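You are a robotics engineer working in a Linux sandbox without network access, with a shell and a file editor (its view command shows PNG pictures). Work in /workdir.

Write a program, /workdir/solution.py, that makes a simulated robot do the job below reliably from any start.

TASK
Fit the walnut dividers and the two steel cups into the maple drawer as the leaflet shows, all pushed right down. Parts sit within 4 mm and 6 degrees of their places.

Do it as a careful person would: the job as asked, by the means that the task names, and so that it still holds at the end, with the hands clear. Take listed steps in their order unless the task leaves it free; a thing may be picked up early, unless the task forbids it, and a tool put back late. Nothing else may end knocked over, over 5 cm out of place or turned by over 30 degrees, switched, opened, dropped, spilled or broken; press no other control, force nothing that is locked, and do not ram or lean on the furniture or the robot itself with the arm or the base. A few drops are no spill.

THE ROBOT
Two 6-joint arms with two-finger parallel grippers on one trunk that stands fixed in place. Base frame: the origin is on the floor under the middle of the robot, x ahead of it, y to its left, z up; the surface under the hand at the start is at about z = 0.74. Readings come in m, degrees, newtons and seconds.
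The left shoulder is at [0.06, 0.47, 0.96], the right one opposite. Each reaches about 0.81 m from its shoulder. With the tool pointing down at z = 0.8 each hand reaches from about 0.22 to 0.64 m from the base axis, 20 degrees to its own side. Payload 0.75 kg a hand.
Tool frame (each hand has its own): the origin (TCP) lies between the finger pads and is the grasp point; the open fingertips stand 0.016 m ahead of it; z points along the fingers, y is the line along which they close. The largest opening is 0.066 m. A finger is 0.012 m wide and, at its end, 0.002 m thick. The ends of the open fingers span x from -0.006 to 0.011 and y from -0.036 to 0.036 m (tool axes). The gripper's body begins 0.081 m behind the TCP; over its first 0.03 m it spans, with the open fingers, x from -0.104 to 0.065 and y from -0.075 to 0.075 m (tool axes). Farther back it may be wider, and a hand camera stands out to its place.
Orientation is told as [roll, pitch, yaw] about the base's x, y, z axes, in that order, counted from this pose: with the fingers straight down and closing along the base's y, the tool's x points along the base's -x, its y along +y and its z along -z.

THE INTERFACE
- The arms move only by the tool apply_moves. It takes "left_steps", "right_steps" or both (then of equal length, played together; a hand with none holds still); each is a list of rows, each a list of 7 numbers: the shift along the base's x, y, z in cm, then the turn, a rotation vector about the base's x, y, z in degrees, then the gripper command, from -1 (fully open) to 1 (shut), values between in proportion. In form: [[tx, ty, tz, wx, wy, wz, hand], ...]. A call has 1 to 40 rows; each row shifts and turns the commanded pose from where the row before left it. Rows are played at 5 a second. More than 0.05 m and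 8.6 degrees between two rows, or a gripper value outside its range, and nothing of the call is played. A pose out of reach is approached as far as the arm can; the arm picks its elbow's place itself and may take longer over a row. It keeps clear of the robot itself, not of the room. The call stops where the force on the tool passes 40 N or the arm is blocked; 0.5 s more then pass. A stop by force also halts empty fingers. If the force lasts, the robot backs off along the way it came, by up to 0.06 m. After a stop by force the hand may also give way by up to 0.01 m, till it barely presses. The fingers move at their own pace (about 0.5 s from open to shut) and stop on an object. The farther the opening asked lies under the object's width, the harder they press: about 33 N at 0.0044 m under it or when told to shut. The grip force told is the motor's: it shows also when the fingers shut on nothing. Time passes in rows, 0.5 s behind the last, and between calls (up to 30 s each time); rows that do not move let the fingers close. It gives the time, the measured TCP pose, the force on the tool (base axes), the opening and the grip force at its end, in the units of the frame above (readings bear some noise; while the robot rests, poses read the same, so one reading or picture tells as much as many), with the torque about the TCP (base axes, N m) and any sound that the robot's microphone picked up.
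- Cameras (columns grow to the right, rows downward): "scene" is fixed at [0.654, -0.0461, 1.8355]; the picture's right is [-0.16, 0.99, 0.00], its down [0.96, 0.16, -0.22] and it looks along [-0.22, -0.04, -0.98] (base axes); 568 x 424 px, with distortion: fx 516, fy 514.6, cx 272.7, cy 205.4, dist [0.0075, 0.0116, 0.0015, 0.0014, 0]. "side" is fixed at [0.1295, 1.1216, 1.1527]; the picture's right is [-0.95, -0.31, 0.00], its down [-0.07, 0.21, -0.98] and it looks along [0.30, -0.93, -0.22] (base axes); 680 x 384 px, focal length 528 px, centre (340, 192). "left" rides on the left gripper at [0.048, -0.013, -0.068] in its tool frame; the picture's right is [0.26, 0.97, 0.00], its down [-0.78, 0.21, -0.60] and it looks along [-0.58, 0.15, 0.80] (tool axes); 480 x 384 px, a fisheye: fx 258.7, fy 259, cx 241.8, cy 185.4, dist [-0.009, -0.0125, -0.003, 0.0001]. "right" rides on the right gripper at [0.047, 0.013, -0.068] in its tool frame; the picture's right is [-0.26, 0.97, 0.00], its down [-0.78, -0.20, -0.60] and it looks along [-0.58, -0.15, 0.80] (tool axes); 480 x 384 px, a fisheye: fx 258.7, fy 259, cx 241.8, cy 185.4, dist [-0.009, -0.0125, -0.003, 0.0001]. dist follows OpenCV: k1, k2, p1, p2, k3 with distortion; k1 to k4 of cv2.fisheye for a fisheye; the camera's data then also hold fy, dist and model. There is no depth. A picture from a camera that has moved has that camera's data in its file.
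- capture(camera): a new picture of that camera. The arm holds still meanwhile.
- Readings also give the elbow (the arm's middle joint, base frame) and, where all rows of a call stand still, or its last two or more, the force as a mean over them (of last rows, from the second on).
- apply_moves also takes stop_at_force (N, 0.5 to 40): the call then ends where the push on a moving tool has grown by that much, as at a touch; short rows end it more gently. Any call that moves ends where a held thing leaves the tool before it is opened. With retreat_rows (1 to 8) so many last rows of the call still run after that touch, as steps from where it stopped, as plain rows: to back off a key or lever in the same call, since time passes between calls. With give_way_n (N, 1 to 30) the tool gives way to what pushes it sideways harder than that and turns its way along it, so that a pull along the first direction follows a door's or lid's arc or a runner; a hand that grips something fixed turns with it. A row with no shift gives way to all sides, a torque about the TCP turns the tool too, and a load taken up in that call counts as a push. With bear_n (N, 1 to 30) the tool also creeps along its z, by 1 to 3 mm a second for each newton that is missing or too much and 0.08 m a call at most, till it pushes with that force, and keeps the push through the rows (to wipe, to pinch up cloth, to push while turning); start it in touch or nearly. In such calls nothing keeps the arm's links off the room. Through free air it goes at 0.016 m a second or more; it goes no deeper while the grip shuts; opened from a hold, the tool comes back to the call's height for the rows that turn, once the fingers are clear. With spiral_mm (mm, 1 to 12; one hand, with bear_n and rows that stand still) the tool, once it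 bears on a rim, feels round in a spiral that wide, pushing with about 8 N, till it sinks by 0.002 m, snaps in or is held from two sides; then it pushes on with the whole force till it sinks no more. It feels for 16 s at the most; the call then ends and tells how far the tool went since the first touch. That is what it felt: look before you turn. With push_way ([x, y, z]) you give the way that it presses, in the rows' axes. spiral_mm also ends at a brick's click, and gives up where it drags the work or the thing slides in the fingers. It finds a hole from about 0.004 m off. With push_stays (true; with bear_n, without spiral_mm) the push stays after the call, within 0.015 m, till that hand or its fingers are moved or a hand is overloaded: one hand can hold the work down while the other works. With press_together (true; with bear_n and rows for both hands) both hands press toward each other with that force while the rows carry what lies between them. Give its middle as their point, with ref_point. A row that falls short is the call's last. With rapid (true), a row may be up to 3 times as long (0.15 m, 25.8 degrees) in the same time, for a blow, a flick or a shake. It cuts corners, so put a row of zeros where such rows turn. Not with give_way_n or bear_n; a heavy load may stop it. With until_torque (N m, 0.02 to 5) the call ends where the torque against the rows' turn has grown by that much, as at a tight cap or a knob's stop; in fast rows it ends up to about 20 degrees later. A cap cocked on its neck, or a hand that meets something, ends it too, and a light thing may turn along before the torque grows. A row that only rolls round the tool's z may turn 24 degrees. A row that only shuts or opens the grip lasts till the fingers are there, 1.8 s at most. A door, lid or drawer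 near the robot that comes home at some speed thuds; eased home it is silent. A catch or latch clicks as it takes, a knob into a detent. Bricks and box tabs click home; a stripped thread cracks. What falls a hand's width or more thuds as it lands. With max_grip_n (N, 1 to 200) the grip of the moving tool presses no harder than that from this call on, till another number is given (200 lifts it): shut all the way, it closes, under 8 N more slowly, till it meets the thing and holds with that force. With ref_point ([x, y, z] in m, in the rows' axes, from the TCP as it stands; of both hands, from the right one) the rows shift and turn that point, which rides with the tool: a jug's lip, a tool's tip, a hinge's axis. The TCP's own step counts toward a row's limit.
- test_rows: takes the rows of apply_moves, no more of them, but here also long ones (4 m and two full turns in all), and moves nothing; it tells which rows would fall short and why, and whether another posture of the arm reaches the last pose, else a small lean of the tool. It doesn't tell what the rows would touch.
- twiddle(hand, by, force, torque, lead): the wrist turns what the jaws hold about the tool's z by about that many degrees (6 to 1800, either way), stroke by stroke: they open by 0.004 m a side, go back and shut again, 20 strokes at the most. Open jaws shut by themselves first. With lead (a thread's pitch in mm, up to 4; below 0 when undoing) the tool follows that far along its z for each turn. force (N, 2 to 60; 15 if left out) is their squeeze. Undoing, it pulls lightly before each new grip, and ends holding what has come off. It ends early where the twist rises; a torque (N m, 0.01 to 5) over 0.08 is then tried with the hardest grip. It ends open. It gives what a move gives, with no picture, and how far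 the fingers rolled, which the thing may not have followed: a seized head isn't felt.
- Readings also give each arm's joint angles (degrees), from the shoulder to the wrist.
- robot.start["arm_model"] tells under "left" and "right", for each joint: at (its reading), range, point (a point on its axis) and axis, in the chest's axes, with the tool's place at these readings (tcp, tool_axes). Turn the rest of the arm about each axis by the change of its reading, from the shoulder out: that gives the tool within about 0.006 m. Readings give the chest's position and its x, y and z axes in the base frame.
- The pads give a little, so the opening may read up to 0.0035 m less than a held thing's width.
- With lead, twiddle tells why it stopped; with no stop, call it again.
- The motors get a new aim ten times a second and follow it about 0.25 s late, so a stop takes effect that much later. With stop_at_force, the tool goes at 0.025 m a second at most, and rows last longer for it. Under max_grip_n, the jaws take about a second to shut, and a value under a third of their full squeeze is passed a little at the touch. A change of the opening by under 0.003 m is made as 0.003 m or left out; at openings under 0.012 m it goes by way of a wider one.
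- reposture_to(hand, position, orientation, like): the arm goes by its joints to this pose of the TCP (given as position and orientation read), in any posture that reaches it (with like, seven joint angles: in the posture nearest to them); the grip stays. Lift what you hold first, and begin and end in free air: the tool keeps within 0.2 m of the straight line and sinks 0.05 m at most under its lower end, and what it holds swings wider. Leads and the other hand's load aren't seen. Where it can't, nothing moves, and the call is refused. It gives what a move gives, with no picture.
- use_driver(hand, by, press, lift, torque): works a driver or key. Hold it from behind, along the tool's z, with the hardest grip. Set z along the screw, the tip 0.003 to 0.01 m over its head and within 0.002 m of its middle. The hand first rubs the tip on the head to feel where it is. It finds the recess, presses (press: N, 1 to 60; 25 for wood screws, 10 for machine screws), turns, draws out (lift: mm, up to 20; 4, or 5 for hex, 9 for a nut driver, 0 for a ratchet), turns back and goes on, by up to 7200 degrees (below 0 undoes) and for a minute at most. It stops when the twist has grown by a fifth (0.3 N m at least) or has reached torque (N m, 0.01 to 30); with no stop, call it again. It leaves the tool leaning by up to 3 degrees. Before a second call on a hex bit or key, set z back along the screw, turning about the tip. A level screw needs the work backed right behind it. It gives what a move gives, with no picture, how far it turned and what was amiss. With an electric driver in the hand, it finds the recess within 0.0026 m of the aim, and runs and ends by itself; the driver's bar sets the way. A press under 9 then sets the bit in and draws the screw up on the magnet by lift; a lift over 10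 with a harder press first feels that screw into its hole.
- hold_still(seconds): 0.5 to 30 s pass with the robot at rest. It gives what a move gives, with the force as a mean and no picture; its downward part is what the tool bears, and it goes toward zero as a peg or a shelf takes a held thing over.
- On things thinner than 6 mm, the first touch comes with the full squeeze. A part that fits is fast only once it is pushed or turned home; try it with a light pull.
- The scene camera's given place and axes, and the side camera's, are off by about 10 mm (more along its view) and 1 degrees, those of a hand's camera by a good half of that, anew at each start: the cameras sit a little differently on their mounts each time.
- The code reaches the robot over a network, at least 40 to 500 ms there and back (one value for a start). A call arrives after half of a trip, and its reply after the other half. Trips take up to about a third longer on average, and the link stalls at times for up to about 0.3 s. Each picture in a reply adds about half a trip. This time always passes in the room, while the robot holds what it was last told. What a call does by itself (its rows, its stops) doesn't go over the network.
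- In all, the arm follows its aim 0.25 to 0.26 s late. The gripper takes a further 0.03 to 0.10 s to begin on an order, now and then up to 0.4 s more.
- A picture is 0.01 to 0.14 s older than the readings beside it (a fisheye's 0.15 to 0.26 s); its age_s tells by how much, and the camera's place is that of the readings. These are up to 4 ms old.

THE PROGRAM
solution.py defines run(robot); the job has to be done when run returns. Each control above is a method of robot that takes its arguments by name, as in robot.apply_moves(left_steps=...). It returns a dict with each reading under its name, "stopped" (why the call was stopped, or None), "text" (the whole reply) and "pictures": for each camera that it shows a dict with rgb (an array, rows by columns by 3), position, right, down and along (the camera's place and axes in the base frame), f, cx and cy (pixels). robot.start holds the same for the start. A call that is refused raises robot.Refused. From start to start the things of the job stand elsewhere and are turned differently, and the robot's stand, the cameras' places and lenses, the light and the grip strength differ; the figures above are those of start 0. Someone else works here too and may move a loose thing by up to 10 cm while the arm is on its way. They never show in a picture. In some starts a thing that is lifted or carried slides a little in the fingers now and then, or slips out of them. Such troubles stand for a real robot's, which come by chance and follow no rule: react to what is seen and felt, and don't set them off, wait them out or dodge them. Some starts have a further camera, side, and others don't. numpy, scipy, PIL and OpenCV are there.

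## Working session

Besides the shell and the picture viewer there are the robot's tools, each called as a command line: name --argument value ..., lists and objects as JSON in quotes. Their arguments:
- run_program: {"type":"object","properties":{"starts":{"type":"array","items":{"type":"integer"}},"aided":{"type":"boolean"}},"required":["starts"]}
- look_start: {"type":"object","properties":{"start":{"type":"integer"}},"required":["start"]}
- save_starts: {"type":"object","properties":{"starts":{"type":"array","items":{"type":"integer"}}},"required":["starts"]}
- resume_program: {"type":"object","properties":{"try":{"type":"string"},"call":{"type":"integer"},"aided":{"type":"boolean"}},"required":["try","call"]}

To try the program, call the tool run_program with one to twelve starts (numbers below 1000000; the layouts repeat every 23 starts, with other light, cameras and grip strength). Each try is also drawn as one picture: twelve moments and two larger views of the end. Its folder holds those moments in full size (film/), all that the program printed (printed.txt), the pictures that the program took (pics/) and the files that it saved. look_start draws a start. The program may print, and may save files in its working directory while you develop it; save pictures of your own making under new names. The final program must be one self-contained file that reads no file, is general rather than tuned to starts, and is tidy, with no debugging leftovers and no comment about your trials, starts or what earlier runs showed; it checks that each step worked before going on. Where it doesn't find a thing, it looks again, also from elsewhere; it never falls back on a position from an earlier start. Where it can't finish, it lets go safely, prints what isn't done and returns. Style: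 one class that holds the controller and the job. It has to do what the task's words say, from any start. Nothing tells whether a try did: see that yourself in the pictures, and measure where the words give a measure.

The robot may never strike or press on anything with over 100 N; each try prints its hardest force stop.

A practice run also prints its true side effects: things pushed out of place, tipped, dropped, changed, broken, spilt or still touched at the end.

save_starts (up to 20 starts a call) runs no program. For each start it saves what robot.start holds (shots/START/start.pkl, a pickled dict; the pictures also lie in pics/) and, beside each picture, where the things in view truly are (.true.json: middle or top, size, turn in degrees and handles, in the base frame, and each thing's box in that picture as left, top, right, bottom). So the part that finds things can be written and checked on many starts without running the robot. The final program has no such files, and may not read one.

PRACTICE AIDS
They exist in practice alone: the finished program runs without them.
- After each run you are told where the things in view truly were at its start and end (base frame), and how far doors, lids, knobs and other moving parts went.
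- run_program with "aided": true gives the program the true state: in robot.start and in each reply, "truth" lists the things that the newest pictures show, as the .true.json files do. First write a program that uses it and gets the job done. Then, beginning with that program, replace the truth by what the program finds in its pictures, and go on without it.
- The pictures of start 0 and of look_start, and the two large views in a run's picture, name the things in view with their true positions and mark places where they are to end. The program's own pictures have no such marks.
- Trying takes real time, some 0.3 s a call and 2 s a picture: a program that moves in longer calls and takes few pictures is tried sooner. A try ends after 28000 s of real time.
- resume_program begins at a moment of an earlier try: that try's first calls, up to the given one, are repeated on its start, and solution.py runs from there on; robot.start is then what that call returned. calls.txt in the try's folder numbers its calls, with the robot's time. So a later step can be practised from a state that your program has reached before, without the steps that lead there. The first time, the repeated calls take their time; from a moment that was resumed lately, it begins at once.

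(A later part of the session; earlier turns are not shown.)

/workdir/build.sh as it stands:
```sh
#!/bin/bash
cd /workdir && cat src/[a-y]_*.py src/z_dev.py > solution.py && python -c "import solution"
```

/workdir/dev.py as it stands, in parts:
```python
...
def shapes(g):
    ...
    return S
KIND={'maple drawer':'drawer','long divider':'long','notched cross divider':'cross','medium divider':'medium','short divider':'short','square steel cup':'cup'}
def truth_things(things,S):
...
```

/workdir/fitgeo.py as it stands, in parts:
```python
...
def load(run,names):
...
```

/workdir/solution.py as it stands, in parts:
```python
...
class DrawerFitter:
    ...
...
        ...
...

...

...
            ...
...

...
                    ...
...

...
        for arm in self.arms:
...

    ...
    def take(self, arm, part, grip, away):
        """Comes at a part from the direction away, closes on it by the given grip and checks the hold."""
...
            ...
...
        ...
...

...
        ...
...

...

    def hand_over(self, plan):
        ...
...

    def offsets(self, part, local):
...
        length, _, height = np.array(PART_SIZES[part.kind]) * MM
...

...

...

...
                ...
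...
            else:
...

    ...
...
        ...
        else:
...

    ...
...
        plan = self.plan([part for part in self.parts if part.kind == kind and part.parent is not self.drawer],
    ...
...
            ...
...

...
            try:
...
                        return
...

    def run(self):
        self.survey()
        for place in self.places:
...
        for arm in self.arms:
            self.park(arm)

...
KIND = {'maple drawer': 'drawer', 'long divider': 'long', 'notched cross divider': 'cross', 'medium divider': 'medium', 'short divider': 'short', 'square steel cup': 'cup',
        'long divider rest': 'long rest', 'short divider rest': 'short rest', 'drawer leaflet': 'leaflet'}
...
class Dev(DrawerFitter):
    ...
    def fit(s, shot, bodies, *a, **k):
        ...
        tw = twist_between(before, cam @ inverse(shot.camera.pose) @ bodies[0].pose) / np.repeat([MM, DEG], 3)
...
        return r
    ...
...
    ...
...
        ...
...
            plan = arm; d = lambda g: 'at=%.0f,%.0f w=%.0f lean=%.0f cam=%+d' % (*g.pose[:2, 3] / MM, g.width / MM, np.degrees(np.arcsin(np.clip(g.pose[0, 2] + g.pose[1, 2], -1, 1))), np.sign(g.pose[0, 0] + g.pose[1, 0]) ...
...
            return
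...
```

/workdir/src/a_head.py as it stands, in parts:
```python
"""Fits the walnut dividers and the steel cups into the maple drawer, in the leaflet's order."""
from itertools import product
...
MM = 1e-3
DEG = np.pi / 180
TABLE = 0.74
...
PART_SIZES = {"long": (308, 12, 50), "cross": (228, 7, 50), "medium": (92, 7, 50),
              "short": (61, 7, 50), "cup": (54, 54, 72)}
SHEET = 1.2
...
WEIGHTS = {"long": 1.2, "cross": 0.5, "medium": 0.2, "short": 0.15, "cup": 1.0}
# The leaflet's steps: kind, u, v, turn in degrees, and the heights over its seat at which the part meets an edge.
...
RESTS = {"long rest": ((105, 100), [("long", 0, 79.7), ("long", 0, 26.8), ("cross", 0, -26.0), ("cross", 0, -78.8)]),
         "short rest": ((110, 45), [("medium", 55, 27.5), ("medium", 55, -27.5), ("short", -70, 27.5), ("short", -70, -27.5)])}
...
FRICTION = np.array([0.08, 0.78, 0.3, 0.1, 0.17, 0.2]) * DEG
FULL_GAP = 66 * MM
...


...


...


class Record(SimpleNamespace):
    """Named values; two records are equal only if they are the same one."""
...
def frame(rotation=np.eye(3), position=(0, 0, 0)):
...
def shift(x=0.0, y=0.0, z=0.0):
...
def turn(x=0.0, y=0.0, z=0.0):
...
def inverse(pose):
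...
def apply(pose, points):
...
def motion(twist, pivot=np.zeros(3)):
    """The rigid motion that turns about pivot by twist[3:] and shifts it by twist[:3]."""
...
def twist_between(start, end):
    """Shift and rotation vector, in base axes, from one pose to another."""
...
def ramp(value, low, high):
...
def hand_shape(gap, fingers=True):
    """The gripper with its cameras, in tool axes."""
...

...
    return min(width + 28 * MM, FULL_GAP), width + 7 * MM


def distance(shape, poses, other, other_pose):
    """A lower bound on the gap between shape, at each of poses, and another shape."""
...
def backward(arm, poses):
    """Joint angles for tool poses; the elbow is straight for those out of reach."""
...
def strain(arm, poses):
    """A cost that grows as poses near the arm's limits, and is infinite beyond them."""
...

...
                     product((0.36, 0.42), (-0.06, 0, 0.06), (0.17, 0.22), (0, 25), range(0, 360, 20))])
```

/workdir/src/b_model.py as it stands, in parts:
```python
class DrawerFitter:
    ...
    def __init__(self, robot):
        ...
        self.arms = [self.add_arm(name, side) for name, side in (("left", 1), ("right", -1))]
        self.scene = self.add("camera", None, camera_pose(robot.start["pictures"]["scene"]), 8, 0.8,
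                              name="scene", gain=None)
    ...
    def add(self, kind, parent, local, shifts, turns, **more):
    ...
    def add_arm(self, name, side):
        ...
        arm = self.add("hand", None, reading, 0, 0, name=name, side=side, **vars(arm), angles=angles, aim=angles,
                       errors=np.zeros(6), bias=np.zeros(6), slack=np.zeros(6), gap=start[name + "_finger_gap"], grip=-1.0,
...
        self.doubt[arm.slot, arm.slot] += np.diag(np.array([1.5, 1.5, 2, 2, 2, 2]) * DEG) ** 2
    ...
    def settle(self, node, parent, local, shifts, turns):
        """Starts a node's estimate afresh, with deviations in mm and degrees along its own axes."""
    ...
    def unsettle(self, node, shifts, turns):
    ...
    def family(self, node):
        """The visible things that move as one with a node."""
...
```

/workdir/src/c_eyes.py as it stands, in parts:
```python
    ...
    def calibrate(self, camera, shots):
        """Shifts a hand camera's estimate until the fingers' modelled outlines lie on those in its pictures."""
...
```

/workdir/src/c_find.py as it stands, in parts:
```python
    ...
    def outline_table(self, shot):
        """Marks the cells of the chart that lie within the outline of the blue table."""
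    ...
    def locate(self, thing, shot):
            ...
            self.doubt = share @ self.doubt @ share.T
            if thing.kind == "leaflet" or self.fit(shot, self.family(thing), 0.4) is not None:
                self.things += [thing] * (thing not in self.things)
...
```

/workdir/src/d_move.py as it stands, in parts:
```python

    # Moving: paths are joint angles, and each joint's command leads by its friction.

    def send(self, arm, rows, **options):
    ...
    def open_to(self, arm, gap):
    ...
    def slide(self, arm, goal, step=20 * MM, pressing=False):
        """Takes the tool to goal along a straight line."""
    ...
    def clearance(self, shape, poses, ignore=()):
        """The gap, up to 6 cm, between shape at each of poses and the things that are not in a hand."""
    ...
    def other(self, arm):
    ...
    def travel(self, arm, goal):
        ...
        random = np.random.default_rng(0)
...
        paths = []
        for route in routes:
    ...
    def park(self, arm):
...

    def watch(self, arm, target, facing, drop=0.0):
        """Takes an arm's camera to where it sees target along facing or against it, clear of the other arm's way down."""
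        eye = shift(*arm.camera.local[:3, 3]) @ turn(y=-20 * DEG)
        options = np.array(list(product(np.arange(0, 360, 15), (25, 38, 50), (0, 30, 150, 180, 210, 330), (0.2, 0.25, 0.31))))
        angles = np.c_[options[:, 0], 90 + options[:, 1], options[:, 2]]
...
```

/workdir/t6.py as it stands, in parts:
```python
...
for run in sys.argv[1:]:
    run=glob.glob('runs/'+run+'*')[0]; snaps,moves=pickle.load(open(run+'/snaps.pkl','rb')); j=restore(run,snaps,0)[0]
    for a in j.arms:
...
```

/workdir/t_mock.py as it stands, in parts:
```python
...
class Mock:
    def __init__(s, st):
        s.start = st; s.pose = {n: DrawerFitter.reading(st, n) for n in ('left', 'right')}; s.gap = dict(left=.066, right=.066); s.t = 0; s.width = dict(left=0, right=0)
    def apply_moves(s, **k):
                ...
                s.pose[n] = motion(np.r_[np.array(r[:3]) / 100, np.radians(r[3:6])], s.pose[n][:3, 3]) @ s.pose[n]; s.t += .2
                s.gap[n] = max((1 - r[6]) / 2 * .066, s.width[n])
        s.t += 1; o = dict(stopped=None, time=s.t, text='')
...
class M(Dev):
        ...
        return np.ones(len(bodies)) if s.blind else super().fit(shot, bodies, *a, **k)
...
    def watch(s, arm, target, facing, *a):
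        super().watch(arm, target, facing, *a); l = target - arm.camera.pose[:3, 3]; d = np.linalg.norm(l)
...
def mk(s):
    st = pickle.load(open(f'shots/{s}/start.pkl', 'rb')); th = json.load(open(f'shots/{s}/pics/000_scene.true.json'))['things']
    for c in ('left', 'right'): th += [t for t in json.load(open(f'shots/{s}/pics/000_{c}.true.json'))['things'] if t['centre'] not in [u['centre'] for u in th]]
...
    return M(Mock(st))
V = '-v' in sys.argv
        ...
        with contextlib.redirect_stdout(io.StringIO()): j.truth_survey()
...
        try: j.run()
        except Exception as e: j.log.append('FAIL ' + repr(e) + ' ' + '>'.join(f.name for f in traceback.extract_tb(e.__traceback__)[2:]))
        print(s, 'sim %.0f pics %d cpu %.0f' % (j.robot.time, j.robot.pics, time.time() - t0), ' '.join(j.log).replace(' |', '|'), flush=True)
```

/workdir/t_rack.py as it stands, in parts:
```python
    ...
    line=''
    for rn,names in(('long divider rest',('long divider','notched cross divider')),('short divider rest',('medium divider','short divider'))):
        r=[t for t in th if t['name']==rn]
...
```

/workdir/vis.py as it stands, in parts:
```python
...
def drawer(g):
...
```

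```bash
cd /workdir && cat > src/e_plan.py <<'E'

    # Planning: which hand takes a part where, and whether it has to be handed over.

    def grips(self, kind):
        """Tool poses in a part's axes that pinch solid wood or steel near its top, with their widths and costs."""
        length, thickness, height = np.array(PART_SIZES[kind]) * MM
        edges = [(shift(z=height / 2 - 10 * MM), thickness)]
        if kind == "cup":
            edges = [(turn(z=yaw * DEG) @ shift(0, (length - width) / 2, height / 2 - 3 * MM), width)
                     for yaw, width in product((0, 90, 180, 270), (length, SHEET * MM)) if yaw < 180 or width < length]
        spacing = 10 * MM if length > 0.1 else 5 * MM
        steps = int((length / 2 - 10 * MM) / spacing + 1e-6)
        options = np.array(list(product((0, 180), np.arange(-60, 61, 7.5), np.arange(-steps, steps + 1) * spacing)))
        costs = (options[:, 1] / 35) ** 2 + (WEIGHTS[kind] * options[:, 2] / 0.03) ** 2 + (options[:, 2] / length) ** 2
        shape, grips = self.shapes[kind], []
        for edge, width in edges:
            poses = np.array([edge @ turn(z=yaw * DEG) @ shift(along) @ turn(y=np.pi + lean * DEG) for yaw, lean, along in options])
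            pads = np.array([(x * MM, width / 2 - 0.5 * MM, z * MM, 1) for x, z in ((-7, 6), (0, 6), (7, 6), (0, 15))])
            points = (poses @ pads.T).transpose(0, 2, 1)[:, :, None, :3]
            sound = ((points >= shape.boxes[:, 0]) & (points <= shape.boxes[:, 1])).all(3).any(2).all(1)
            sound &= distance(hand_shape(openings(width)[0]), poses, shape, np.eye(4)) > 4 * MM
            grips += [(pose, width, cost) for pose, cost in zip(poses[sound], costs[sound])]
        return np.rec.array(grips, GRIP)

    def grip_costs(self, arm, part, pose, grips, rise, placing=False):
        """What it costs an arm to hold a part at pose, and that much higher, by each grip; infinite where it cannot."""
        tools = pose @ grips.pose
        costs = np.maximum(strain(arm, tools), strain(arm, shift(z=rise) @ tools))
        for width in np.unique(grips.width):
            free = np.isfinite(costs) & (grips.width == width)
            room = self.clearance(hand_shape(openings(width)[placing]), tools[free], [part])
            costs[free] += np.where(room > 2 * MM, ramp(room, 9 * MM, 2 * MM), np.inf)
        return costs

    def place_options(self, arm, part, place, grips):
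        """For each grip: the cost of fitting the part with it, the part's pose in the drawer and its height on release."""
        costs, choices = np.full(len(grips), np.inf), [None] * len(grips)
        turns = {"cross": (0,), "cup": (0, 90, 180, 270)}.get(part.kind, (0, 180))
        for yaw, lift in product(turns, np.array([0, 5, 10, 14, 18, 24]) * MM):
            local, better = place.local @ turn(z=yaw * DEG), np.flatnonzero(costs > 120 * lift)
            found = 120 * lift + self.grip_costs(arm, part, shift(z=lift) @ self.drawer.pose @ local, grips[better],
                                                 place.mouth + 45 * MM - lift, placing=True)
            for index in better[found < costs[better]]:
                choices[index] = Record(place=place, local=local, lift=lift)
            costs[better] = np.minimum(costs[better], found)
        return costs, choices

    def meeting(self, part, giver, first, taker, second):
        """The best pose over the table at which two hands can hold a part at these tool poses, or None."""
        middle, downward = (first[:3, 3] + second[:3, 3]) / 2, first[:3, 2] + second[:3, 2]
        level = frame(Rotation.align_vectors([[0, 0, -1]], [downward])[0].as_matrix()) @ shift(*-middle)
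        poses = MEETINGS @ level
        costs = 10 * (MEETINGS[:, 2, 3] - TABLE) + sum(
            np.maximum(strain(arm, poses @ grip), strain(arm, poses @ grip @ shift(z=-65 * MM)))
            for arm, grip in ((giver, first), (taker, second)))
        for pose in poses[np.argsort(costs)[:min(40, np.isfinite(costs).sum())], None]:
            pieces = [(part.shape, pose), (hand_shape(FULL_GAP), pose @ first), (hand_shape(FULL_GAP), pose @ second)]
            if min(self.clearance(*piece, [part])[0] for piece in pieces) > 35 * MM:
                return pose[0]
        return None

    def plan(self, parts, places):
        """The cheapest way to bring one of parts, or the one in hand, to one of places or at least to the other hand."""
        grips = self.grips(parts[0].kind)
        holder = next((arm for arm in self.arms if arm.held), None)
        if holder:
            grips = np.rec.array([*grips.tolist(), (inverse(holder.held.local), holder.width, 0.0)], GRIP)
            skew = np.linalg.norm(twist_between(holder.intended, grips[-1].pose)[3:])
            picks = [(holder.held, holder, np.r_[np.full(len(grips) - 1, np.inf), 0])]
        else:
            skew, picks = 0, [(part, arm, grips.cost + self.grip_costs(arm, part, part.pose, grips, 60 * MM))
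                              for part, arm in product(parts, self.arms)]
        puts = [(arm, *self.place_options(arm, parts[0], place, grips)) for place, arm in product(places, self.arms)]
        puts += [(arm, np.full(len(grips), 20.0), None) for arm in self.arms]
        best = Record(cost=np.inf)
        for (part, giver, pick), (taker, put, choices) in product(picks, puts):
            totals = pick + put + (skew / (8 * DEG)) ** 2
            if giver is taker and choices and totals.min() < best.cost:
                index = totals.argmin()
                best = Record(cost=totals[index], part=part, giver=giver, taker=giver, first=grips[index], seat=choices[index])
        for (taker, put, choices), (part, giver, pick) in product(puts, picks):
            for index in np.argsort(pick) if giver is not taker else ():
                totals = 2.5 + 0.5 * pick[index] + grips.cost + put
                if not totals.min() < best.cost:
                    break
                for width in np.unique(grips.width):
                    hopeful = (totals < best.cost) & (grips.width == width)
                    apart = distance(hand_shape(openings(width)[0]), grips.pose[hopeful],
                                     hand_shape(openings(grips.width[index])[1]), grips.pose[index])
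                    totals[hopeful] += np.where(apart > 4 * MM, ramp(apart, 12 * MM, 4 * MM), np.inf)
                for second in np.argsort(totals)[:min(3, (totals < best.cost).sum())]:
                    meeting = self.meeting(part, giver, grips.pose[index], taker, grips.pose[second])
                    if meeting is not None:
                        best = Record(cost=totals[second], part=part, giver=giver, taker=taker, first=grips[index],
                                      second=grips[second], meeting=meeting, seat=choices and choices[second])
                        break
        if not np.isfinite(best.cost):
            raise Setback(f"no hand can bring the {NAMES[parts[0].kind]} to its place")
        return best
E
cat > src/f_job.py <<'E'

    # Looking: the estimate is confirmed before each step, and what is not there is sought.

    def loosen(self, thing, amount):
        """Allows that a thing has moved by about amount mm in the ways that are open to it."""
        if thing.parent in self.arms:
            across = np.abs(thing.local[1, :3])
            shifts, turns = 1 - across, 1.5 * across
        elif thing.parent is None:
            shifts, turns = (1, 1, 0), (0, 0, 1.5 if thing.kind == "cup" else 0.3)
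        elif thing.parent is self.drawer:
            shifts, turns = (0.15, 0.1, 1), (0.15, 30 / PART_SIZES[thing.kind][0], 0.05)
        else:
            shifts, turns = (1, 0.5, 0.05), (1.2, 0.05, 0.2)
        self.unsettle(thing, amount * np.array(shifts), amount * np.array(turns))

    def confirm(self, shot, thing, least=0.55):
        """Fits a thing to a picture, if need be as having been moved a little; tells whether it is there."""
        if self.fit(shot, self.family(thing), least) is not None:
            return True
        doubt = self.doubt.copy()
        self.loosen(thing, 5)
        if self.fit(shot, self.family(thing), least) is not None:
            return True
        self.doubt = doubt
        return False

    def look(self, arm, part, slip=1.0):
        """Fits the drawer and a part that is going into it to the pictures of both hands."""
        self.loosen(self.drawer, 0.2)
        self.loosen(part, slip)
        shots = [self.shoot(each.camera) for each in (self.other(arm), arm)]
        for thing in (self.drawer, part):
            if not any([self.confirm(shot, thing) for shot in shots]):
                raise Setback(f"the {NAMES[thing.kind]} is not where it should be")

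    def seek(self, thing):
        """Finds a thing with the scene camera, or else with the free hands from several places."""
        if self.locate(thing, self.shoot(self.scene)):
            return
        for y, arm in product((0.1, 0.4, -0.1), self.arms):
            if not arm.held:
                self.travel(arm, shift(0.33, y * arm.side, 1.04) @ turn(y=np.pi))
                if self.locate(thing, self.shoot(arm.camera)):
                    return self.park(arm)
        raise Failure(f"the {NAMES[thing.kind]} was not found")

    def survey(self):
        """Finds all things from above, then lets each hand's camera see the drawer."""
        for arm in self.arms:
            self.park(arm)
        self.outline_table(self.shoot(self.scene))
        for kind in ("drawer", *RESTS, "leaflet", "cup", "cup"):
            thing = self.add(kind, None, shift(z=-1), 0, 0)
            if kind == "drawer":
                self.drawer = thing
            elif kind == "cup":
                self.parts.append(thing)
            elif kind in RESTS:
                self.parts += [self.add(each, thing, shift(x * MM, y * MM, 31 * MM), (1, 0.4, 0.2), (0.5, 0.1, 0.2))
                               for each, x, y in RESTS[kind][1]]
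            self.seek(thing)
        for arm in self.arms:
            shots = [self.shoot(arm.camera, self.robot.start["pictures"][arm.name])]
            for back, aside, height, yaw in ((0.14, 0.1, 1.0, 0), (0.08, 0.06, 0.93, -30)):
                self.travel(arm, shift(self.drawer.pose[0, 3] - back, self.drawer.pose[1, 3] + aside * arm.side, height)
                            @ turn(z=yaw * DEG * arm.side) @ turn(y=np.pi))
                shots.append(self.shoot(arm.camera))
                if len(shots) == 2:
                    self.calibrate(arm.camera, shots)
                if not self.confirm(shots[-1], self.drawer):
                    self.park(arm)
                    self.seek(self.drawer)
            self.park(arm)

    # The job.

    def take(self, arm, part, grip, away):
        """Comes at a part from the direction away, closes on it by the given grip and checks the hold."""
        self.open_to(arm, openings(grip.width)[0])
        self.travel(arm, shift(*away * 65 * MM) @ part.pose @ grip.pose)
        rest = part.parent if part.parent and part.parent.kind in RESTS else None
        for thing in filter(None, (rest, part)):
            self.loosen(thing, 2)
        for height in (28 * MM, 0, 0):
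            shot = self.shoot(arm.camera)
            if rest and len(self.family(rest)) > 1:
                self.confirm(shot, rest)
            if not self.confirm(shot, part):
                raise Setback(f"the {NAMES[part.kind]} is not where it should be")
            goal = shift(*away * height) @ part.pose @ grip.pose
            if np.linalg.norm(twist_between(arm.pose, goal)[:3]) > 2 * MM:
                self.slide(arm, goal)
        self.open_to(arm, 0)
        if abs(arm.gap - grip.width + 1.5 * MM) > 3 * MM:
            raise Setback(f"the {arm.name} hand missed the {NAMES[part.kind]}")
        error = twist_between(inverse(grip.pose), inverse(arm.pose) @ part.pose) * [1, 0, 1, 0, 1, 0]
        across = np.abs(grip.pose[:3, 1])
        self.settle(part, arm, motion(error) @ inverse(grip.pose), 1.2 - 0.9 * across, 0.4 + 1.1 * across)
        arm.held, arm.width, arm.intended = part, grip.width, grip.pose
        if part in self.things:
            self.things.remove(part)

    def pick(self, plan):
        arm = plan.giver
        self.take(arm, plan.part, plan.first, np.array([0, 0, 1.0]))
        self.slide(arm, shift(z=70 * MM) @ arm.pose)
        if not self.holds(arm):
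            raise Setback(f"the {NAMES[plan.part.kind]} did not come along")

    def holds(self, arm):
        """Tells whether both the opening and the hand's camera show the part in the hand."""
        self.loosen(arm.held, 1.5)
        return arm.gap > arm.width - 4.5 * MM and self.confirm(self.shoot(arm.camera), arm.held, 0.45)

    def hand_over(self, plan):
        giver, taker, part = plan.giver, plan.taker, plan.part
        self.travel(giver, plan.meeting @ inverse(part.local))
        self.take(taker, part, plan.second, -(part.pose @ plan.second.pose)[:3, 2])
        giver.held = None
        self.open_to(giver, openings(giver.width)[1] + 6 * MM)
        self.slide(giver, giver.pose @ shift(z=-70 * MM))
        self.park(giver)
        if not self.holds(taker):
            raise Setback(f"the {NAMES[part.kind]} did not change hands")

    def offsets(self, part, local):
        """Where a part's two lower ends are from their seats: along, across and up."""
        length, _, height = np.array(PART_SIZES[part.kind]) * MM
        ends = np.array([[-length / 2, 0, -height / 2], [length / 2, 0, -height / 2]])
        return apply(inverse(self.drawer.pose @ local) @ part.pose, ends) - ends

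    def wiggle(self, arm, seat, ends, depth, size):
        """Lowers the held part by depth from the heights of its ends, circling so that it drops in where it can."""
        length, _, tall = np.array(PART_SIZES[arm.held.kind]) * MM
        slope = np.clip(ends[0] - ends[1], -4 * MM, 4 * MM)
        poses, rows = [], 30
        for row in range(1, rows + 1):
            swing = size * min(1, row / 3, (rows - row) / 3)
            foot = shift(0.7 * swing * np.sin(row * 0.8), swing * np.sin(row * 1.2),
                         ends.max() - abs(slope) / 2 - depth * row / rows - tall / 2)
            poses.append(foot @ turn(y=slope / length, z=swing / max(length, 0.12) * np.sin(row * 0.5)) @ shift(z=tall / 2))
        self.play(arm, backward(arm, self.drawer.pose @ seat.local @ np.array(poses) @ inverse(arm.held.local)), pressing=True)

    def lower(self, arm, seat, height, pressing=False):
        """Takes the held part to a height over its seat, and looks."""
        self.slide(arm, self.drawer.pose @ seat.local @ shift(z=height) @ inverse(arm.held.local), (5 if pressing else 10) * MM, pressing)
        self.look(arm, arm.held)

    def sink(self, arm, seat):
        """Works the held part down from just over its grooves; tells whether it got all the way."""
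        part, gates, stalls = arm.held, seat.place.gates, 0
        for step in range(16):
            before = self.offsets(part, seat.local)[:, 2]
            if before.mean() < seat.lift + 1.5 * MM:
                return True
            gate = max(gate for gate in (*gates, -1) if gate < before.max() - 2 * MM)
            if stalls or (step == 0 and self.eager()):
                self.wiggle(arm, seat, before + MM, 9 * MM if stalls else before.max() - gates[0] + 8 * MM, (1.3 + 0.5 * stalls) * MM)
                self.look(arm, part)
                self.report(arm, part, seat, f"wiggle{stalls}")
            else:
                gate = gate if step else gates[0]
                self.lower(arm, seat, max(before.mean() - 22 * MM, gate - 7 * MM, seat.lift - 4 * MM), pressing=True)
                self.report(arm, part, seat, "down")
            after = self.offsets(part, seat.local)[:, 2].max()
            caught = any(-2.5 * MM < after - gate < 2 * MM for gate in gates)
            stalls = stalls + 1 if caught or before.max() - after < 2 * MM else 0
            if stalls > 2:
                break
        return False

    def eager(self):
        return True

    def insert(self, arm, seat):
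        part, place = arm.held, seat.place
        mouth = self.drawer.pose @ seat.local @ shift(z=place.mouth)
        self.travel(arm, shift(z=40 * MM) @ mouth @ inverse(part.local))
        self.watch(self.other(arm), mouth[:3, 3], mouth[:3, 1], place.mouth + 45 * MM)
        self.look(arm, part, 3)
        for _ in range(2):
            for height in (14 * MM, 3 * MM):
                self.lower(arm, seat, place.mouth + height)
                self.report(arm, part, seat, "hover")
            if self.sink(arm, seat):
                break
        else:
            raise Setback(f"the {NAMES[part.kind]} did not go in")
        self.open_to(arm, openings(arm.width)[1])
        arm.held, place.part, place.local = None, part, seat.local
        self.settle(part, self.drawer, seat.local, (0.6, 0.4, 0), (0.5, 0, 0.2))
        self.slide(arm, shift(z=75 * MM) @ arm.pose)
        self.look(arm, part, 2)
        self.report(arm, part, seat, "seated")

    def report(self, *what):
        pass

    def advance(self, kind):
        """Takes the next part of a kind one step on: into a hand, into the other hand or into the drawer."""
        plan = self.plan([part for part in self.parts if part.kind == kind and part.parent is not self.drawer],
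                         [place for place in self.places if place.kind == kind and not place.part])
        self.report(plan)
        if not plan.giver.held:
            self.pick(plan)
        elif plan.taker is not plan.giver:
            self.hand_over(plan)
        else:
            self.insert(plan.taker, plan.seat)

    def recover(self):
        """Backs the hands off, checks what they hold and sees where everything is now."""
        for arm in sorted(self.arms, key=lambda arm: bool(arm.held)):
            if not arm.held and arm.grip > 0.99:
                self.open_to(arm, min(arm.gap + 14 * MM, FULL_GAP))
            posture = [arm.angles + arm.errors]
            if not arm.held and self.apart(arm, posture) < 25 * MM:
                self.slide(arm, arm.pose @ shift(z=-60 * MM))
            elif min(self.clearance(*piece)[0] for piece in self.pieces(arm, posture)) < 25 * MM:
                self.slide(arm, frame(arm.pose[:3, :3], np.r_[arm.pose[:2, 3], TABLE + 0.17]))
            if arm.held and not self.holds(arm):
                raise Failure(f"the {NAMES[arm.held.kind]} was dropped")
            if not arm.held:
                self.park(arm)
        shot = self.shoot(self.scene)
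        for thing in list(self.things):
            if thing.kind != "leaflet" and self.family(thing):
                self.loosen(thing, 2)
                if not self.confirm(shot, thing, 0.4):
                    self.seek(thing)

    def run(self):
        try:
            self.survey()
            for place in self.places:
                setbacks = 0
                while sum(each.kind == place.kind and not each.part for each in self.places[:self.places.index(place) + 1]) and \
                        sum(bool(each.part) for each in self.places) <= self.places.index(place):
                    try:
                        self.advance(place.kind)
                    except Setback as setback:
                        print(f"{setback}; looking again")
                        setbacks += 1
                        if setbacks > 4:
                            raise
                        self.recover()
        finally:
            pass
        for arm in self.arms:
            self.park(arm)
E
python - <<'E'
p='/workdir/src/f_job.py'; s=open(p).read()
a=s.index("    def run(self):")
s=s[:a]+'''    def fit_one(self, kind):
        """Gets one more part of a kind into the drawer, through a few setbacks if need be."""
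        open_places = sum(not place.part for place in self.places)
        for _ in range(5):
            try:
                for _ in range(5):
                    if sum(not place.part for place in self.places) < open_places:
                        return
                    self.advance(kind)
            except Setback as setback:
                print(f"{setback}; looking again")
                self.recover()
        raise Failure(f"a {NAMES[kind]} could not be fitted")

    def run(self):
        self.survey()
        for place in self.places:
            self.fit_one(place.kind)
        for arm in self.arms:
            self.park(arm)
'''
open(p,'w').write(s)
p='/workdir/src/a_head.py'; s=open(p).read()
s=s.replace('''WEIGHTS =''','''SHEET = 1.2
NAMES = {"long": "long divider", "cross": "notched cross divider", "medium": "medium divider", "short": "short divider",
         "cup": "steel cup", "drawer": "drawer", "leaflet": "leaflet",
         "long rest": "rest of the long dividers", "short rest": "rest of the short dividers"}
WEIGHTS =''',1)
s=s.replace('''FULL_GAP = 66 * MM
''','''FULL_GAP = 66 * MM
GRIP = np.dtype([("pose", float, (4, 4)), ("width", float), ("cost", float)])


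class Failure(Exception):
    """The job cannot be finished."""


class Setback(Failure):
    """A step did not work, but the job may go on after a new look."""
''',1)
s=s.replace('''def distance(shape''','''def openings(width):
    """The openings with which to approach a grip of some width and to let it go."""
    return min(width + 28 * MM, FULL_GAP), width + 7 * MM


def distance(shape''',1)
s+='''

MEETINGS = np.array([shift(x, y, TABLE + z) @ turn(y=-tip * DEG) @ turn(z=yaw * DEG) for x, y, z, tip, yaw in
                     product((0.36, 0.42), (-0.06, 0, 0.06), (0.17, 0.22), (0, 25), range(0, 360, 20))])
'''
open(p,'w').write(s)
p='/workdir/src/d_move.py'; s=open(p).read()
s=s.replace("RuntimeError","Setback")
s=s.replace('''        routes = [[], *[[start + a, end + b] for a, b in product((0 * up, up, back, up + back), repeat=2)]]
        routes += [[(start + end) / 2 + back + random.normal(size=6) * [0.2, 0.2, 0.3, 0.4, 0.3, 1.0]] for _ in range(80)]
''','''        exits, entries = ([here, here + up, here + back, here + up + back, backward(arm, pose @ shift(z=-90 * MM))]
                          for here, pose in ((start, arm.pose), (end, goal)))
        detours = (start + end) / 2 + back + random.normal(size=(40, 6)) * [0.2, 0.2, 0.3, 0.4, 0.3, 1.0]
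        routes = [[], *product(exits, entries), *product(detours), *product(exits[-1:], detours, entries[-1:])]
''')
s=s.replace("    # Moving:","\n    # Moving:").replace("goal)\n\n\n    def watch","goal)\n\n    def watch")
open(p,'w').write(s)
p='/workdir/src/c_find.py'; s=open(p).read()
s=s.replace('self.fit(shot, self.family(thing)) is not None','self.fit(shot, self.family(thing), 0.4) is not None')
open(p,'w').write(s)
p='/workdir/src/b_model.py'; s=open(p).read()
s=s.replace("grip=-1.0, held=None)","grip=-1.0,\n                       held=None, width=0.0, intended=None)")
open(p,'w').write(s)
E
cat > src/z_dev.py <<'E'

import pickle, time, traceback, sys
np.set_printoptions(precision=1, suppress=True, linewidth=220)
KIND = {'maple drawer': 'drawer', 'long divider': 'long', 'notched cross divider': 'cross', 'medium divider': 'medium', 'short divider': 'short', 'square steel cup': 'cup',
        'long divider rest': 'long rest', 'short divider rest': 'short rest', 'drawer leaflet': 'leaflet'}
LOG = [None]
def log(*a): print(*a, file=LOG[0] or sys.stdout, flush=True)
class Spy:
    def __init__(s, robot): s.robot, s.start, s.calls, s.truth, s.time, s.pics, s.Refused = robot, robot.start, 0, robot.start.get('truth'), 0, 0, getattr(robot, 'Refused', ValueError)
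    def __getattr__(s, name):
        def call(**k):
            r = getattr(s.robot, name)(**k); s.calls += 1; s.time = r.get('time', s.time); s.pics += name == 'capture'
            if r.get('truth'): s.truth = r['truth']
            if r.get('stopped'): log('   STOPPED', s.calls, r['stopped'])
            if 'sound' in r.get('text', ''): log('   SOUND', s.calls, [l for l in r['text'].split('\n') if 'sound' in l])
            return r
        return call
class Dev(DrawerFitter):
    def __init__(s, robot):
        s.snaps, s.moves, s.coin = [], [], np.random.default_rng(int(time.time()))
        super().__init__(Spy(robot))
    def eager(s): return s.coin.random() < .5
    def truth_survey(s):
        th = s.robot.truth; th = th['things'] if isinstance(th, dict) else th
        P = {}
        for t in th: P.setdefault(KIND.get(t['name']), []).append(shift(*t['centre'][:2], TABLE) @ turn(z=t['yaw'] * DEG))
        shot = s.shoot(s.scene, s.robot.start['pictures']['scene']); s.outline_table(shot)
        s.drawer = s.add('drawer', None, P['drawer'][0] @ shift(.018), (3, 3, .3), (.1, .1, 1)); s.things.append(s.drawer)
        for kind, (_, slots) in RESTS.items():
            pose = P[kind][0] @ turn(z=np.pi / 2) if kind in P else P['long'][0] @ shift(y=-.0797) if kind == 'long rest' else P['medium'][0] @ shift(-.055, -.0275)
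            rest = s.add(kind, None, pose, (3, 3, .3), (.1, .1, 1)); s.things.append(rest)
            s.parts += [s.add(k, rest, shift(x * MM, y * MM, 31 * MM), (1, .4, .2), (.5, .1, .2)) for k, x, y in slots]
        s.parts += [s.add('cup', None, p @ shift(z=36 * MM), (3, 3, .3), (.1, .1, 2)) for p in P['cup']]; s.things += s.parts[-2:]
        leaf = s.add('leaflet', None, P['leaflet'][0] @ turn(z=np.pi / 2) if 'leaflet' in P else np.eye(4), 0, 0)
        if 'leaflet' not in P: s.locate(leaf, shot)
    def fit(s, shot, bodies, *a, **k):
        s.snaps.append(pickle.dumps(dict(nodes=[{**vars(n), 'shape': None, 'parent': n.parent and n.parent.slot.start // 6, 'held': None, 'camera': None} for n in s.nodes], doubt=s.doubt.astype('f4'),
                       pic=getattr(shot, 'number', 0), cam=shot.camera.slot.start // 6, bodies=[b.slot.start // 6 for b in bodies], call=s.robot.calls)))
        before = bodies[0].pose; cam = shot.camera.pose
        r = super().fit(shot, bodies, *a, **k)
        tw = twist_between(before, cam @ inverse(shot.camera.pose) @ bodies[0].pose) / np.repeat([MM, DEG], 3)
        if VERBOSE or r is None: log('    fit#%d %s %s' % (len(s.snaps) - 1, shot.camera.name, '+'.join(sorted({b.kind for b in bodies[:2]}))), s.last_note, 'REFUSED' if r is None else tw)
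        return r
    def shoot(s, camera, picture=None):
        shot = super().shoot(camera, picture); shot.number = 0 if picture else s.robot.pics
        return shot
    def note(s, shot, bodies, st):
        s.last_note = 'none' if st['hit'] is None else '%d/%d' % (st['hit'].sum(), (st['hit'] | ~st['hidden']).sum()); s.state = st
    def play(s, arm, path, pressing=False):
        a0, b0, s0 = arm.angles, arm.bias, arm.slack
        super().play(arm, path, pressing)
        s.moves.append(dict(arm=arm.name, start=a0, path=path - arm.errors, end=arm.angles, bias=b0, slack=s0, aim=arm.aim, pressing=pressing, force=arm.force, call=s.robot.calls, held=arm.held and arm.held.kind))
    def recover(s):
        log('[%d %.0fs] SETBACK' % (s.robot.calls, s.robot.time), repr(sys.exc_info()[1])); super().recover()
    def locate(s, thing, shot):
        s.last_scores = []; r = super().locate(thing, shot)
        log('locate', thing.kind, shot.camera.name, r, np.round(s.last_scores, 2).tolist(), thing.pose[:3, 3] / MM, '%.0f' % (np.arctan2(thing.pose[1, 0], thing.pose[0, 0]) / DEG)); return r
    def report(s, arm, part=None, seat=None, words=None):
        head = '[%d %.0fs]' % (s.robot.calls, s.robot.time)
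        if part is None:
            plan = arm; d = lambda g: 'at=%.0f,%.0f w=%.0f lean=%.0f cam=%+d' % (*g.pose[:2, 3] / MM, g.width / MM, np.degrees(np.arcsin(np.clip(g.pose[0, 2] + g.pose[1, 2], -1, 1))), np.sign(g.pose[0, 0] + g.pose[1, 0]))
            two = plan.taker is not plan.giver
            log(head, 'PLAN', plan.part.kind, 'held' if plan.giver.held else 'pick', 'cost %.1f' % plan.cost, plan.giver.name, d(plan.first), *((plan.taker.name, d(plan.second)) if two else ()),
                *(('lift %.0f' % (plan.seat.lift / MM), plan.seat.local[:2, 3] / MM) if plan.seat else ()))
            return
        o = s.offsets(part, seat.local) / MM
        tilt = twist_between(inverse(arm.intended), part.local) / np.repeat([MM, DEG], 3) if arm.held else ''
        log(head, '%-7s' % words, part.kind, o[0], o[1], 'F', arm.force, 'inhand', tilt)
VERBOSE = True
def run(robot):
    LOG[0] = open('log.txt', 'w'); job = Dev(robot); t0 = time.time()
    try: job.run()
    except Exception: traceback.print_exc(file=LOG[0]); print(repr(sys.exc_info()[1]))
    print('placed', sum(bool(p.part) for p in job.places), 'sim %.0f' % job.robot.time, 'real', round(time.time() - t0), 'cpu', round(time.process_time()), 'pics', job.robot.pics)
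    LOG[0].close(); pickle.dump((job.snaps, job.moves), open('snaps.pkl', 'wb'))
E
python - <<'E'
p='/workdir/t_mock.py'; s=open(p).read()
a=s.index("    def take(s"); b=s.index("    def watch")
s=s[:a]+'''    def take(s, arm, part, grip, *a):
        s.robot.robot.width[arm.name] = max(grip.width - MM, 0); return super().take(arm, part, grip, *a)
    def recover(s): raise
    def report(s, plan, *a):
        if a: return
        if V: super().report(plan)
        if plan.giver.held: s.log.append('%s%s%.1f/%s' % ('>' if plan.taker is not plan.giver else '', plan.taker.name[0], plan.cost, plan.seat and round(plan.seat.lift / MM)))
        else: s.log.append('|%s:%s' % (plan.part.kind[:2] + 'w' * bool(plan.first.width < .003), plan.giver.name[0]))
'''+s[b:]
s=s.replace("s.width = 0","s.width = dict(left=0, right=0)").replace("* .066, s.width)","* .066, s.width[n])")
s=s.replace("""st['truth'] = json.load(open(f'shots/{s}/pics/000_scene.true.json'))
""","""th = json.load(open(f'shots/{s}/pics/000_scene.true.json'))['things']
    for c in ('left', 'right'): th += [t for t in json.load(open(f'shots/{s}/pics/000_{c}.true.json'))['things'] if t['centre'] not in [u['centre'] for u in th]]
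    st['truth'] = th
""").replace("st = pickle.load(open(f'shots/{s}/start.pkl', 'rb')); th =","st = pickle.load(open(f'shots/{s}/start.pkl', 'rb')); th =")
s=s.replace("j.blind = True; j.survey = lambda: 0","j.blind = True; j.survey = lambda: [j.park(a) for a in j.arms]")
s=s.replace("' '.join(j.log)","' '.join(j.log).replace(' |', '|')")
open(p,'w').write(s)
E
./build.sh && (python t_mock.py 0 2 3 11 17 > tmp/a.txt 2>&1 & python t_mock.py 18 19 21 22 10 > tmp/b.txt 2>&1; wait; cat tmp/a.txt tmp/b.txt)
```

```text
no hand can bring the steel cup to its place; looking again
0 sim 592 pics 190 cpu 29 |lo:r r0.0/0(25,25)|lo:r r0.1/0(31,20)|cr:r r0.0/0(25,25)|cr:r r0.8/0(20,29)|me:l >r3.1/0 r0.0/0(25,28)|me:l >r4.3/5 r0.9/5(25,25)|sh:l l3.2/10(25,25)|sh:l >r5.8/10 r2.1/10(25,25)|cuw:l l0.8/5(20,25) FAIL Setback('no hand can bring the steel cup to its place') fit_one>fit_one>advance>plan
no hand can bring the steel cup to its place; looking again
2 sim 597 pics 194 cpu 20 |lo:r r0.0/0(25,25)|lo:r r0.5/0(31,20)|cr:r r0.1/0(25,25)|cr:r >l3.2/0 l0.3/0(25,25)|me:l >r3.5/0 r0.5/0(25,28)|me:l >r5.9/5 r2.2/5(25,25)|sh:l l2.0/5(25,25)|sh:l >r5.8/10 r2.1/10(25,25)|cuw:l l1.0/5(25,28) FAIL Setback('no hand can bring the steel cup to its place') fit_one>fit_one>advance>plan
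3 sim 667 pics 208 cpu 21 |lo:r r0.1/0(25,25)|lo:r r1.5/0(31,20)|cr:r r0.2/0(25,25)|cr:r >l3.0/0 l0.0/0(25,25)|me:l >r5.6/0 r2.3/0(25,29)|me:l l4.1/18(25,25)|sh:l l0.7/0(25,25)|sh:l l4.9/24(20,29)|cuw:l l0.8/5(31,25)|cuw:l >r8.7/18 r2.7/18(20,28)
the right arm finds no free way; looking again
11 sim 588 pics 190 cpu 22 |lo:r r1.4/0(20,33)|lo:r >l4.3/0 l0.0/0(20,26)|cr:r r0.0/0(20,26)|cr:r >l3.4/0 l0.0/0(25,26)|me:l l0.0/0(25,26)|me:l l0.1/0(25,26)|sh:l l0.1/0(25,26)|sh:l l2.9/5(25,26)|cuw:l l0.7/5(25,33)|cu:l >r23.4/None FAIL Setback('the right arm finds no free way') fit_one>fit_one>advance>hand_over>take>take>travel
the right arm finds no free way; looking again
17 sim 439 pics 132 cpu 23 |lo:r r0.0/0(25,31)|lo:r r0.0/0(31,25)|cr:r r0.0/0(25,25)|cr:r r0.5/0(25,25)|me:l >r3.0/0 r0.0/0(25,27)|me:l >r3.1/0 r0.0/0(25,25)|sh:l >r4.9/10 FAIL Setback('the right arm finds no free way') fit_one>fit_one>advance>hand_over>take>take>travel
the right arm finds no free way; looking again
18 sim 304 pics 104 cpu 13 |lo:r r0.0/0(25,28)|lo:r r0.0/0(25,25)|cr:r r0.0/0(25,25)|cr:r r0.7/0(25,25)|me:l l1.5/0(20,30)|me:l >r3.3/0 FAIL Setback('the right arm finds no free way') fit_one>fit_one>advance>hand_over>take>take>travel
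the right arm finds no free way; looking again
19 sim 513 pics 152 cpu 21 |lo:r r0.0/0(25,25)|lo:r r0.2/0(31,20)|cr:r r0.0/0(25,25)|cr:r r1.3/0(25,25)|me:l >r3.0/0 r0.0/0(25,25)|me:l >r3.5/0 r0.4/0(25,25)|sh:l l3.0/5(25,25)|sh:l >r5.4/10 FAIL Setback('the right arm finds no free way') fit_one>fit_one>advance>hand_over>take>take>travel
the right arm finds no free way; looking again
21 sim 411 pics 142 cpu 13 |lo:r r0.1/0(25,25)|lo:r r0.1/0(31,20)|cr:r r0.0/0(25,25)|cr:r r1.2/0(20,27)|me:l l0.0/0(25,25)|me:l l1.1/0(25,25)|sh:l l0.6/0(25,25)|sh:l >r5.4/10 FAIL Setback('the right arm finds no free way') fit_one>fit_one>advance>hand_over>take>take>travel
the left arm finds no free way; looking again
22 sim 211 pics 64 cpu 8 |lo:r r0.2/0(25,25)|lo:r r1.5/0(25,25)|cr:r r0.0/0(25,25)|cr:r >l23.2/None FAIL Setback('the left arm finds no free way') fit_one>fit_one>advance>hand_over>take>take>travel
no hand can bring the medium divider to its place; looking again
10 sim 305 pics 104 cpu 9 |lo:r r0.0/0(25,26)|lo:r r0.0/0(31,21)|cr:r r0.0/0(25,26)|cr:r r1.1/0(20,26)|me:l >r3.9/0 r0.6/0(25,26) FAIL Setback('no hand can bring the medium divider to its place') fit_one>fit_one>advance>plan
```

```bash
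cd /workdir && python - <<'E'
p='/workdir/src/e_plan.py'; s=open(p).read()
a=s.index("        edges = [(shift(z=height"); b=s.index("        spacing =")
s=s[:a]+'''        edges = [(shift(z=height / 2 - depth * MM), thickness, extra) for depth, extra in ((10, 0), (4, 0.5))]
        if kind == "cup":
            edges = [(turn(z=yaw * DEG) @ shift(z=height / 2 - depth * MM), length, 0) for yaw, depth in product((0, 90), (3, 18))]
            edges += [(turn(z=yaw * DEG) @ shift(0, (length - SHEET * MM) / 2, height / 2 - 3 * MM), SHEET * MM, 0.3)
                      for yaw in (0, 90, 180, 270)]
'''+s[b:]
s=s.replace("np.arange(-60, 61, 7.5)","np.arange(-75, 76, 7.5)").replace("for edge, width in edges:","for edge, width, extra in edges:").replace("grips += [(pose, width, cost) for","grips += [(pose, width, cost + extra) for")
open(p,'w').write(s)
E
./build.sh; cat > tmp/q.py <<'E'
import sys, io, contextlib; from t_mock import *
solution.FRICTION[:] = 1e-6
for s in map(int, sys.argv[1:]):
    j = mk(s); j.log = []
    with contextlib.redirect_stdout(io.StringIO()): j.truth_survey()
    for p in j.places[:8]:
        part = [q for q in j.parts if q.kind == p.kind and q.parent is not j.drawer][0]; j.settle(part, j.drawer, p.local, 0, 0); p.part = part
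    cups = [q for q in j.parts if q.kind == 'cup']; grips = j.grips('cup'); base = grips.cost
    print('layout', s, 'drawer', j.drawer.pose[:2, 3] * 1000, len(grips), [n.pose[:2,3]*1000 for n in j.nodes if n.kind == 'leaflet'])
    def show(c):
        o = ''
        for w in np.unique(grips.width):
            ok = np.isfinite(c) & (grips.width == w)
            o += ' w%.0f: %d ok, best %.1f leans %s' % (w * 1000, ok.sum(), c[ok].min(initial=99), sorted(set(np.round(np.degrees(np.arccos(-grips.pose[ok][:, 2, 2]))+.01).astype(int).tolist())))
        return o
    print(show(base))
    for cup in cups:
        for arm in j.arms: print('  pick', cup.pose[:2, 3] * 1000, arm.name, show(base + j.grip_costs(arm, cup, cup.pose, grips, .06)))
    for p in j.places[8:]:
        for arm in j.arms: print('  put', (j.drawer.pose @ p.local)[:2, 3] * 1000, arm.name, show(base + j.place_options(arm, cups[0], p, grips)[0]))
    for cup in cups:
        for p in j.places[8:]:
            t0 = time.time()
            try: j.log = []; pl = j.plan([cup], [p]); Dev.report(j, pl)
            except Setback as e: print(e)
            print('   %.1fs' % (time.time() - t0))
E
python tmp/q.py 0 2 11
cat > tmp/q2.py <<'E'
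import sys, io, contextlib; from t_mock import *
solution.FRICTION[:] = 1e-6
j = mk(int(sys.argv[1])); j.log = []
with contextlib.redirect_stdout(io.StringIO()): j.truth_survey()
j.blind = True; j.survey = lambda: [j.park(a) for a in j.arms]
try: j.run()
except Setback as e:
    tb = e.__traceback__
    while tb.tb_next: tb = tb.tb_next
    L = tb.tb_frame.f_locals; arm = L['arm']; print(j.log[-2:], 'needed', L['needed'] * 1000, 'ends', j.room(arm, [L['start'], L['end']]) * 1000, L['start'] / DEG, L['end'] / DEG, L['entries'][-1] / DEG)
    for path in sorted(L['paths'], key=lambda p: -j.room(arm, p).min())[:3]: print(np.round(j.room(arm, path) * 1000).astype(int), np.round(j.apart(arm, path) * 1000).astype(int)[-8:])
E
python tmp/q2.py 18; python tmp/q2.py 22
```

```text
layout 0 drawer [466.3 -85. ] 1208 [array([759., -63.])]
 w1: 224 ok, best 0.3 leans [0, 8, 15, 23, 30, 38] w54: 984 ok, best 0.0 leans [0, 8, 15, 23, 30, 38, 45, 53, 60, 68, 75]
  pick [615. 200.] left  w1: 48 ok, best 0.8 leans [8, 15, 23, 30, 38] w54: 107 ok, best 0.4 leans [8, 15, 23, 30, 38]
  pick [615. 200.] right  w1: 0 ok, best 99.0 leans [] w54: 0 ok, best 99.0 leans []
  pick [643. 295.] left  w1: 71 ok, best 0.6 leans [0, 8, 15, 23, 30, 38] w54: 303 ok, best 0.5 leans [8, 15, 23, 30, 38, 45, 53, 60, 68, 75]
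  pick [643. 295.] right  w1: 0 ok, best 99.0 leans [] w54: 0 ok, best 99.0 leans []
  put [ 385.1 -209.7] left  w1: 0 ok, best 99.0 leans [] w54: 0 ok, best 99.0 leans []
  put [ 385.1 -209.7] right  w1: 224 ok, best 1.0 leans [0, 8, 15, 23, 30, 38] w54: 420 ok, best 2.7 leans [0, 8, 15, 23, 30, 38, 45, 53]
  put [380.8  36.8] left  w1: 224 ok, best 1.1 leans [0, 8, 15, 23, 30, 38] w54: 400 ok, best 2.7 leans [0, 8, 15, 23, 30, 38, 45, 53]
  put [380.8  36.8] right  w1: 192 ok, best 1.3 leans [8, 15, 23, 30, 38] w54: 352 ok, best 3.1 leans [8, 15, 23, 30, 38, 45, 53]
[0 0s] PLAN cup pick cost 7.8 left at=15,0 w=54 lean=-30 cam=-1 right at=-15,0 w=54 lean=23 cam=-1 lift 24 [123.3 -83.4]
   4.6s
[0 0s] PLAN cup pick cost 1.8 left at=5,26 w=1 lean=-23 cam=+1 lift 5 [-123.3  -83.4]
   2.0s
[0 0s] PLAN cup pick cost 5.9 left at=-0,-15 w=54 lean=53 cam=-1 right at=0,26 w=1 lean=0 cam=-1 lift 5 [123.3 -83.4]
   7.5s
[0 0s] PLAN cup pick cost 1.4 left at=-0,-26 w=1 lean=-15 cam=-1 lift 5 [-123.3  -83.4]
   2.0s
layout 2 drawer [486.9 -55. ] 1208 [array([ 741., -123.])]
 w1: 224 ok, best 0.3 leans [0, 8, 15, 23, 30, 38] w54: 984 ok, best 0.0 leans [0, 8, 15, 23, 30, 38, 45, 53, 60, 68, 75]
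  pick [729. 168.] left  w1: 0 ok, best 99.0 leans [] w54: 5 ok, best 3.9 leans [45, 53]
  pick [729. 168.] right  w1: 0 ok, best 99.0 leans [] w54: 0 ok, best 99.0 leans []
  pick [675. 262.] left  w1: 16 ok, best 1.2 leans [23, 30, 38] w54: 44 ok, best 0.9 leans [15, 23, 30, 38]
  pick [675. 262.] right  w1: 0 ok, best 99.0 leans [] w54: 0 ok, best 99.0 leans []
  put [ 410.1 -182.5] left  w1: 0 ok, best 99.0 leans [] w54: 0 ok, best 99.0 leans []
  put [ 410.1 -182.5] right  w1: 224 ok, best 1.0 leans [0, 8, 15, 23, 30, 38] w54: 420 ok, best 2.7 leans [0, 8, 15, 23, 30, 38, 45, 53]
  put [397.2  63.8] left  w1: 224 ok, best 1.0 leans [0, 8, 15, 23, 30, 38] w54: 400 ok, best 2.7 leans [0, 8, 15, 23, 30, 38, 45, 53]
  put [397.2  63.8] right  w1: 92 ok, best 2.0 leans [15, 23, 30, 38] w54: 264 ok, best 3.5 leans [23, 30, 38, 45, 53]
[0 0s] PLAN cup pick cost 27.1 left at=0,15 w=54 lean=-45 cam=-1 right at=-0,-15 w=54 lean=38 cam=+1
   2.0s
[0 0s] PLAN cup pick cost 7.5 left at=0,10 w=54 lean=-45 cam=-1 lift 24 [-123.3  -83.4]
   1.9s
[0 0s] PLAN cup pick cost 7.7 left at=15,-0 w=54 lean=-30 cam=+1 right at=-15,0 w=54 lean=30 cam=+1 lift 18 [123.3 -83.4]
   2.8s
[0 0s] PLAN cup pick cost 2.2 left at=0,26 w=1 lean=-30 cam=+1 lift 5 [-123.3  -83.4]
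   1.9s
layout 11 drawer [466.5  65.8] 1208 [array([746.,   8.])]
 w1: 224 ok, best 0.3 leans [0, 8, 15, 23, 30, 38] w54: 984 ok, best 0.0 leans [0, 8, 15, 23, 30, 38, 45, 53, 60, 68, 75]
  pick [647. 300.] left  w1: 65 ok, best 0.6 leans [8, 15, 23, 30, 38] w54: 251 ok, best 0.4 leans [8, 15, 23, 30, 38, 45, 53, 60]
  pick [647. 300.] right  w1: 0 ok, best 99.0 leans [] w54: 0 ok, best 99.0 leans []
  pick [609. 421.] left  w1: 157 ok, best 0.3 leans [0, 8, 15, 23, 30, 38] w54: 501 ok, best 0.0 leans [0, 8, 15, 23, 30, 38, 45, 53, 60, 68]
  pick [609. 421.] right  w1: 0 ok, best 99.0 leans [] w54: 0 ok, best 99.0 leans []
  put [531.9 199.5] left  w1: 224 ok, best 1.0 leans [0, 8, 15, 23, 30, 38] w54: 420 ok, best 2.7 leans [0, 8, 15, 23, 30, 38, 45, 53]
  put [531.9 199.5] right  w1: 0 ok, best 99.0 leans [] w54: 0 ok, best 99.0 leans []
  put [566.2 -44.7] left  w1: 0 ok, best 99.0 leans [] w54: 0 ok, best 99.0 leans []
  put [566.2 -44.7] right  w1: 0 ok, best 99.0 leans [] w54: 0 ok, best 99.0 leans []
[0 0s] PLAN cup pick cost 1.7 left at=5,26 w=1 lean=15 cam=+1 lift 5 [123.3 -83.4]
   1.4s
[0 0s] PLAN cup pick cost 24.5 left at=-15,0 w=54 lean=30 cam=+1 right at=15,-0 w=54 lean=-23 cam=+1
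   7.7s
[0 0s] PLAN cup pick cost 1.0 left at=26,-0 w=1 lean=-0 cam=+1 lift 5 [123.3 -83.4]
   1.4s
[0 0s] PLAN cup pick cost 24.5 left at=-0,-15 w=54 lean=38 cam=+1 right at=0,15 w=54 lean=-15 cam=+1
   16.2s
the left arm finds no free way; looking again
['|cr:r', '>l23.2/None'] needed -6.463506218611314 ends [60.  -8.6] [ 30.5 -19.3 103.3  -0.   96.   30.5] [ -47.2   22.2   86.4    7.7   45.7 -128. ] [ -48.5   11.8   84.2    7.2   58.4 -127.7]
[60 60 60 60 60 60 60 60 60 60 60 60 60 60 60 60 60 60 60 60 60 60 60 60 60 60 60 60 60 60 60 60 57 53 48 43 36 21  6 -9] [57 53 48 43 36 21  6 -9]
[60 60 60 60 60 60 60 60 60 60 60 60 60 60 60 60 60 60 60 60 60 60 60 60 60 60 60 60 60 60 60 60 60 57 53 48 43 36 21  6 -9 -9] [53 48 43 36 21  6 -9 -9]
[60 60 60 60 60 60 60 60 60 60 60 60 60 60 60 60 60 60 60 60 60 60 60 60 60 60 60 60 60 60 60 60 60 60 60 60 60 60 60 54 36 25 13  2 -9] [75 62 54 36 25 13  2 -9]
```

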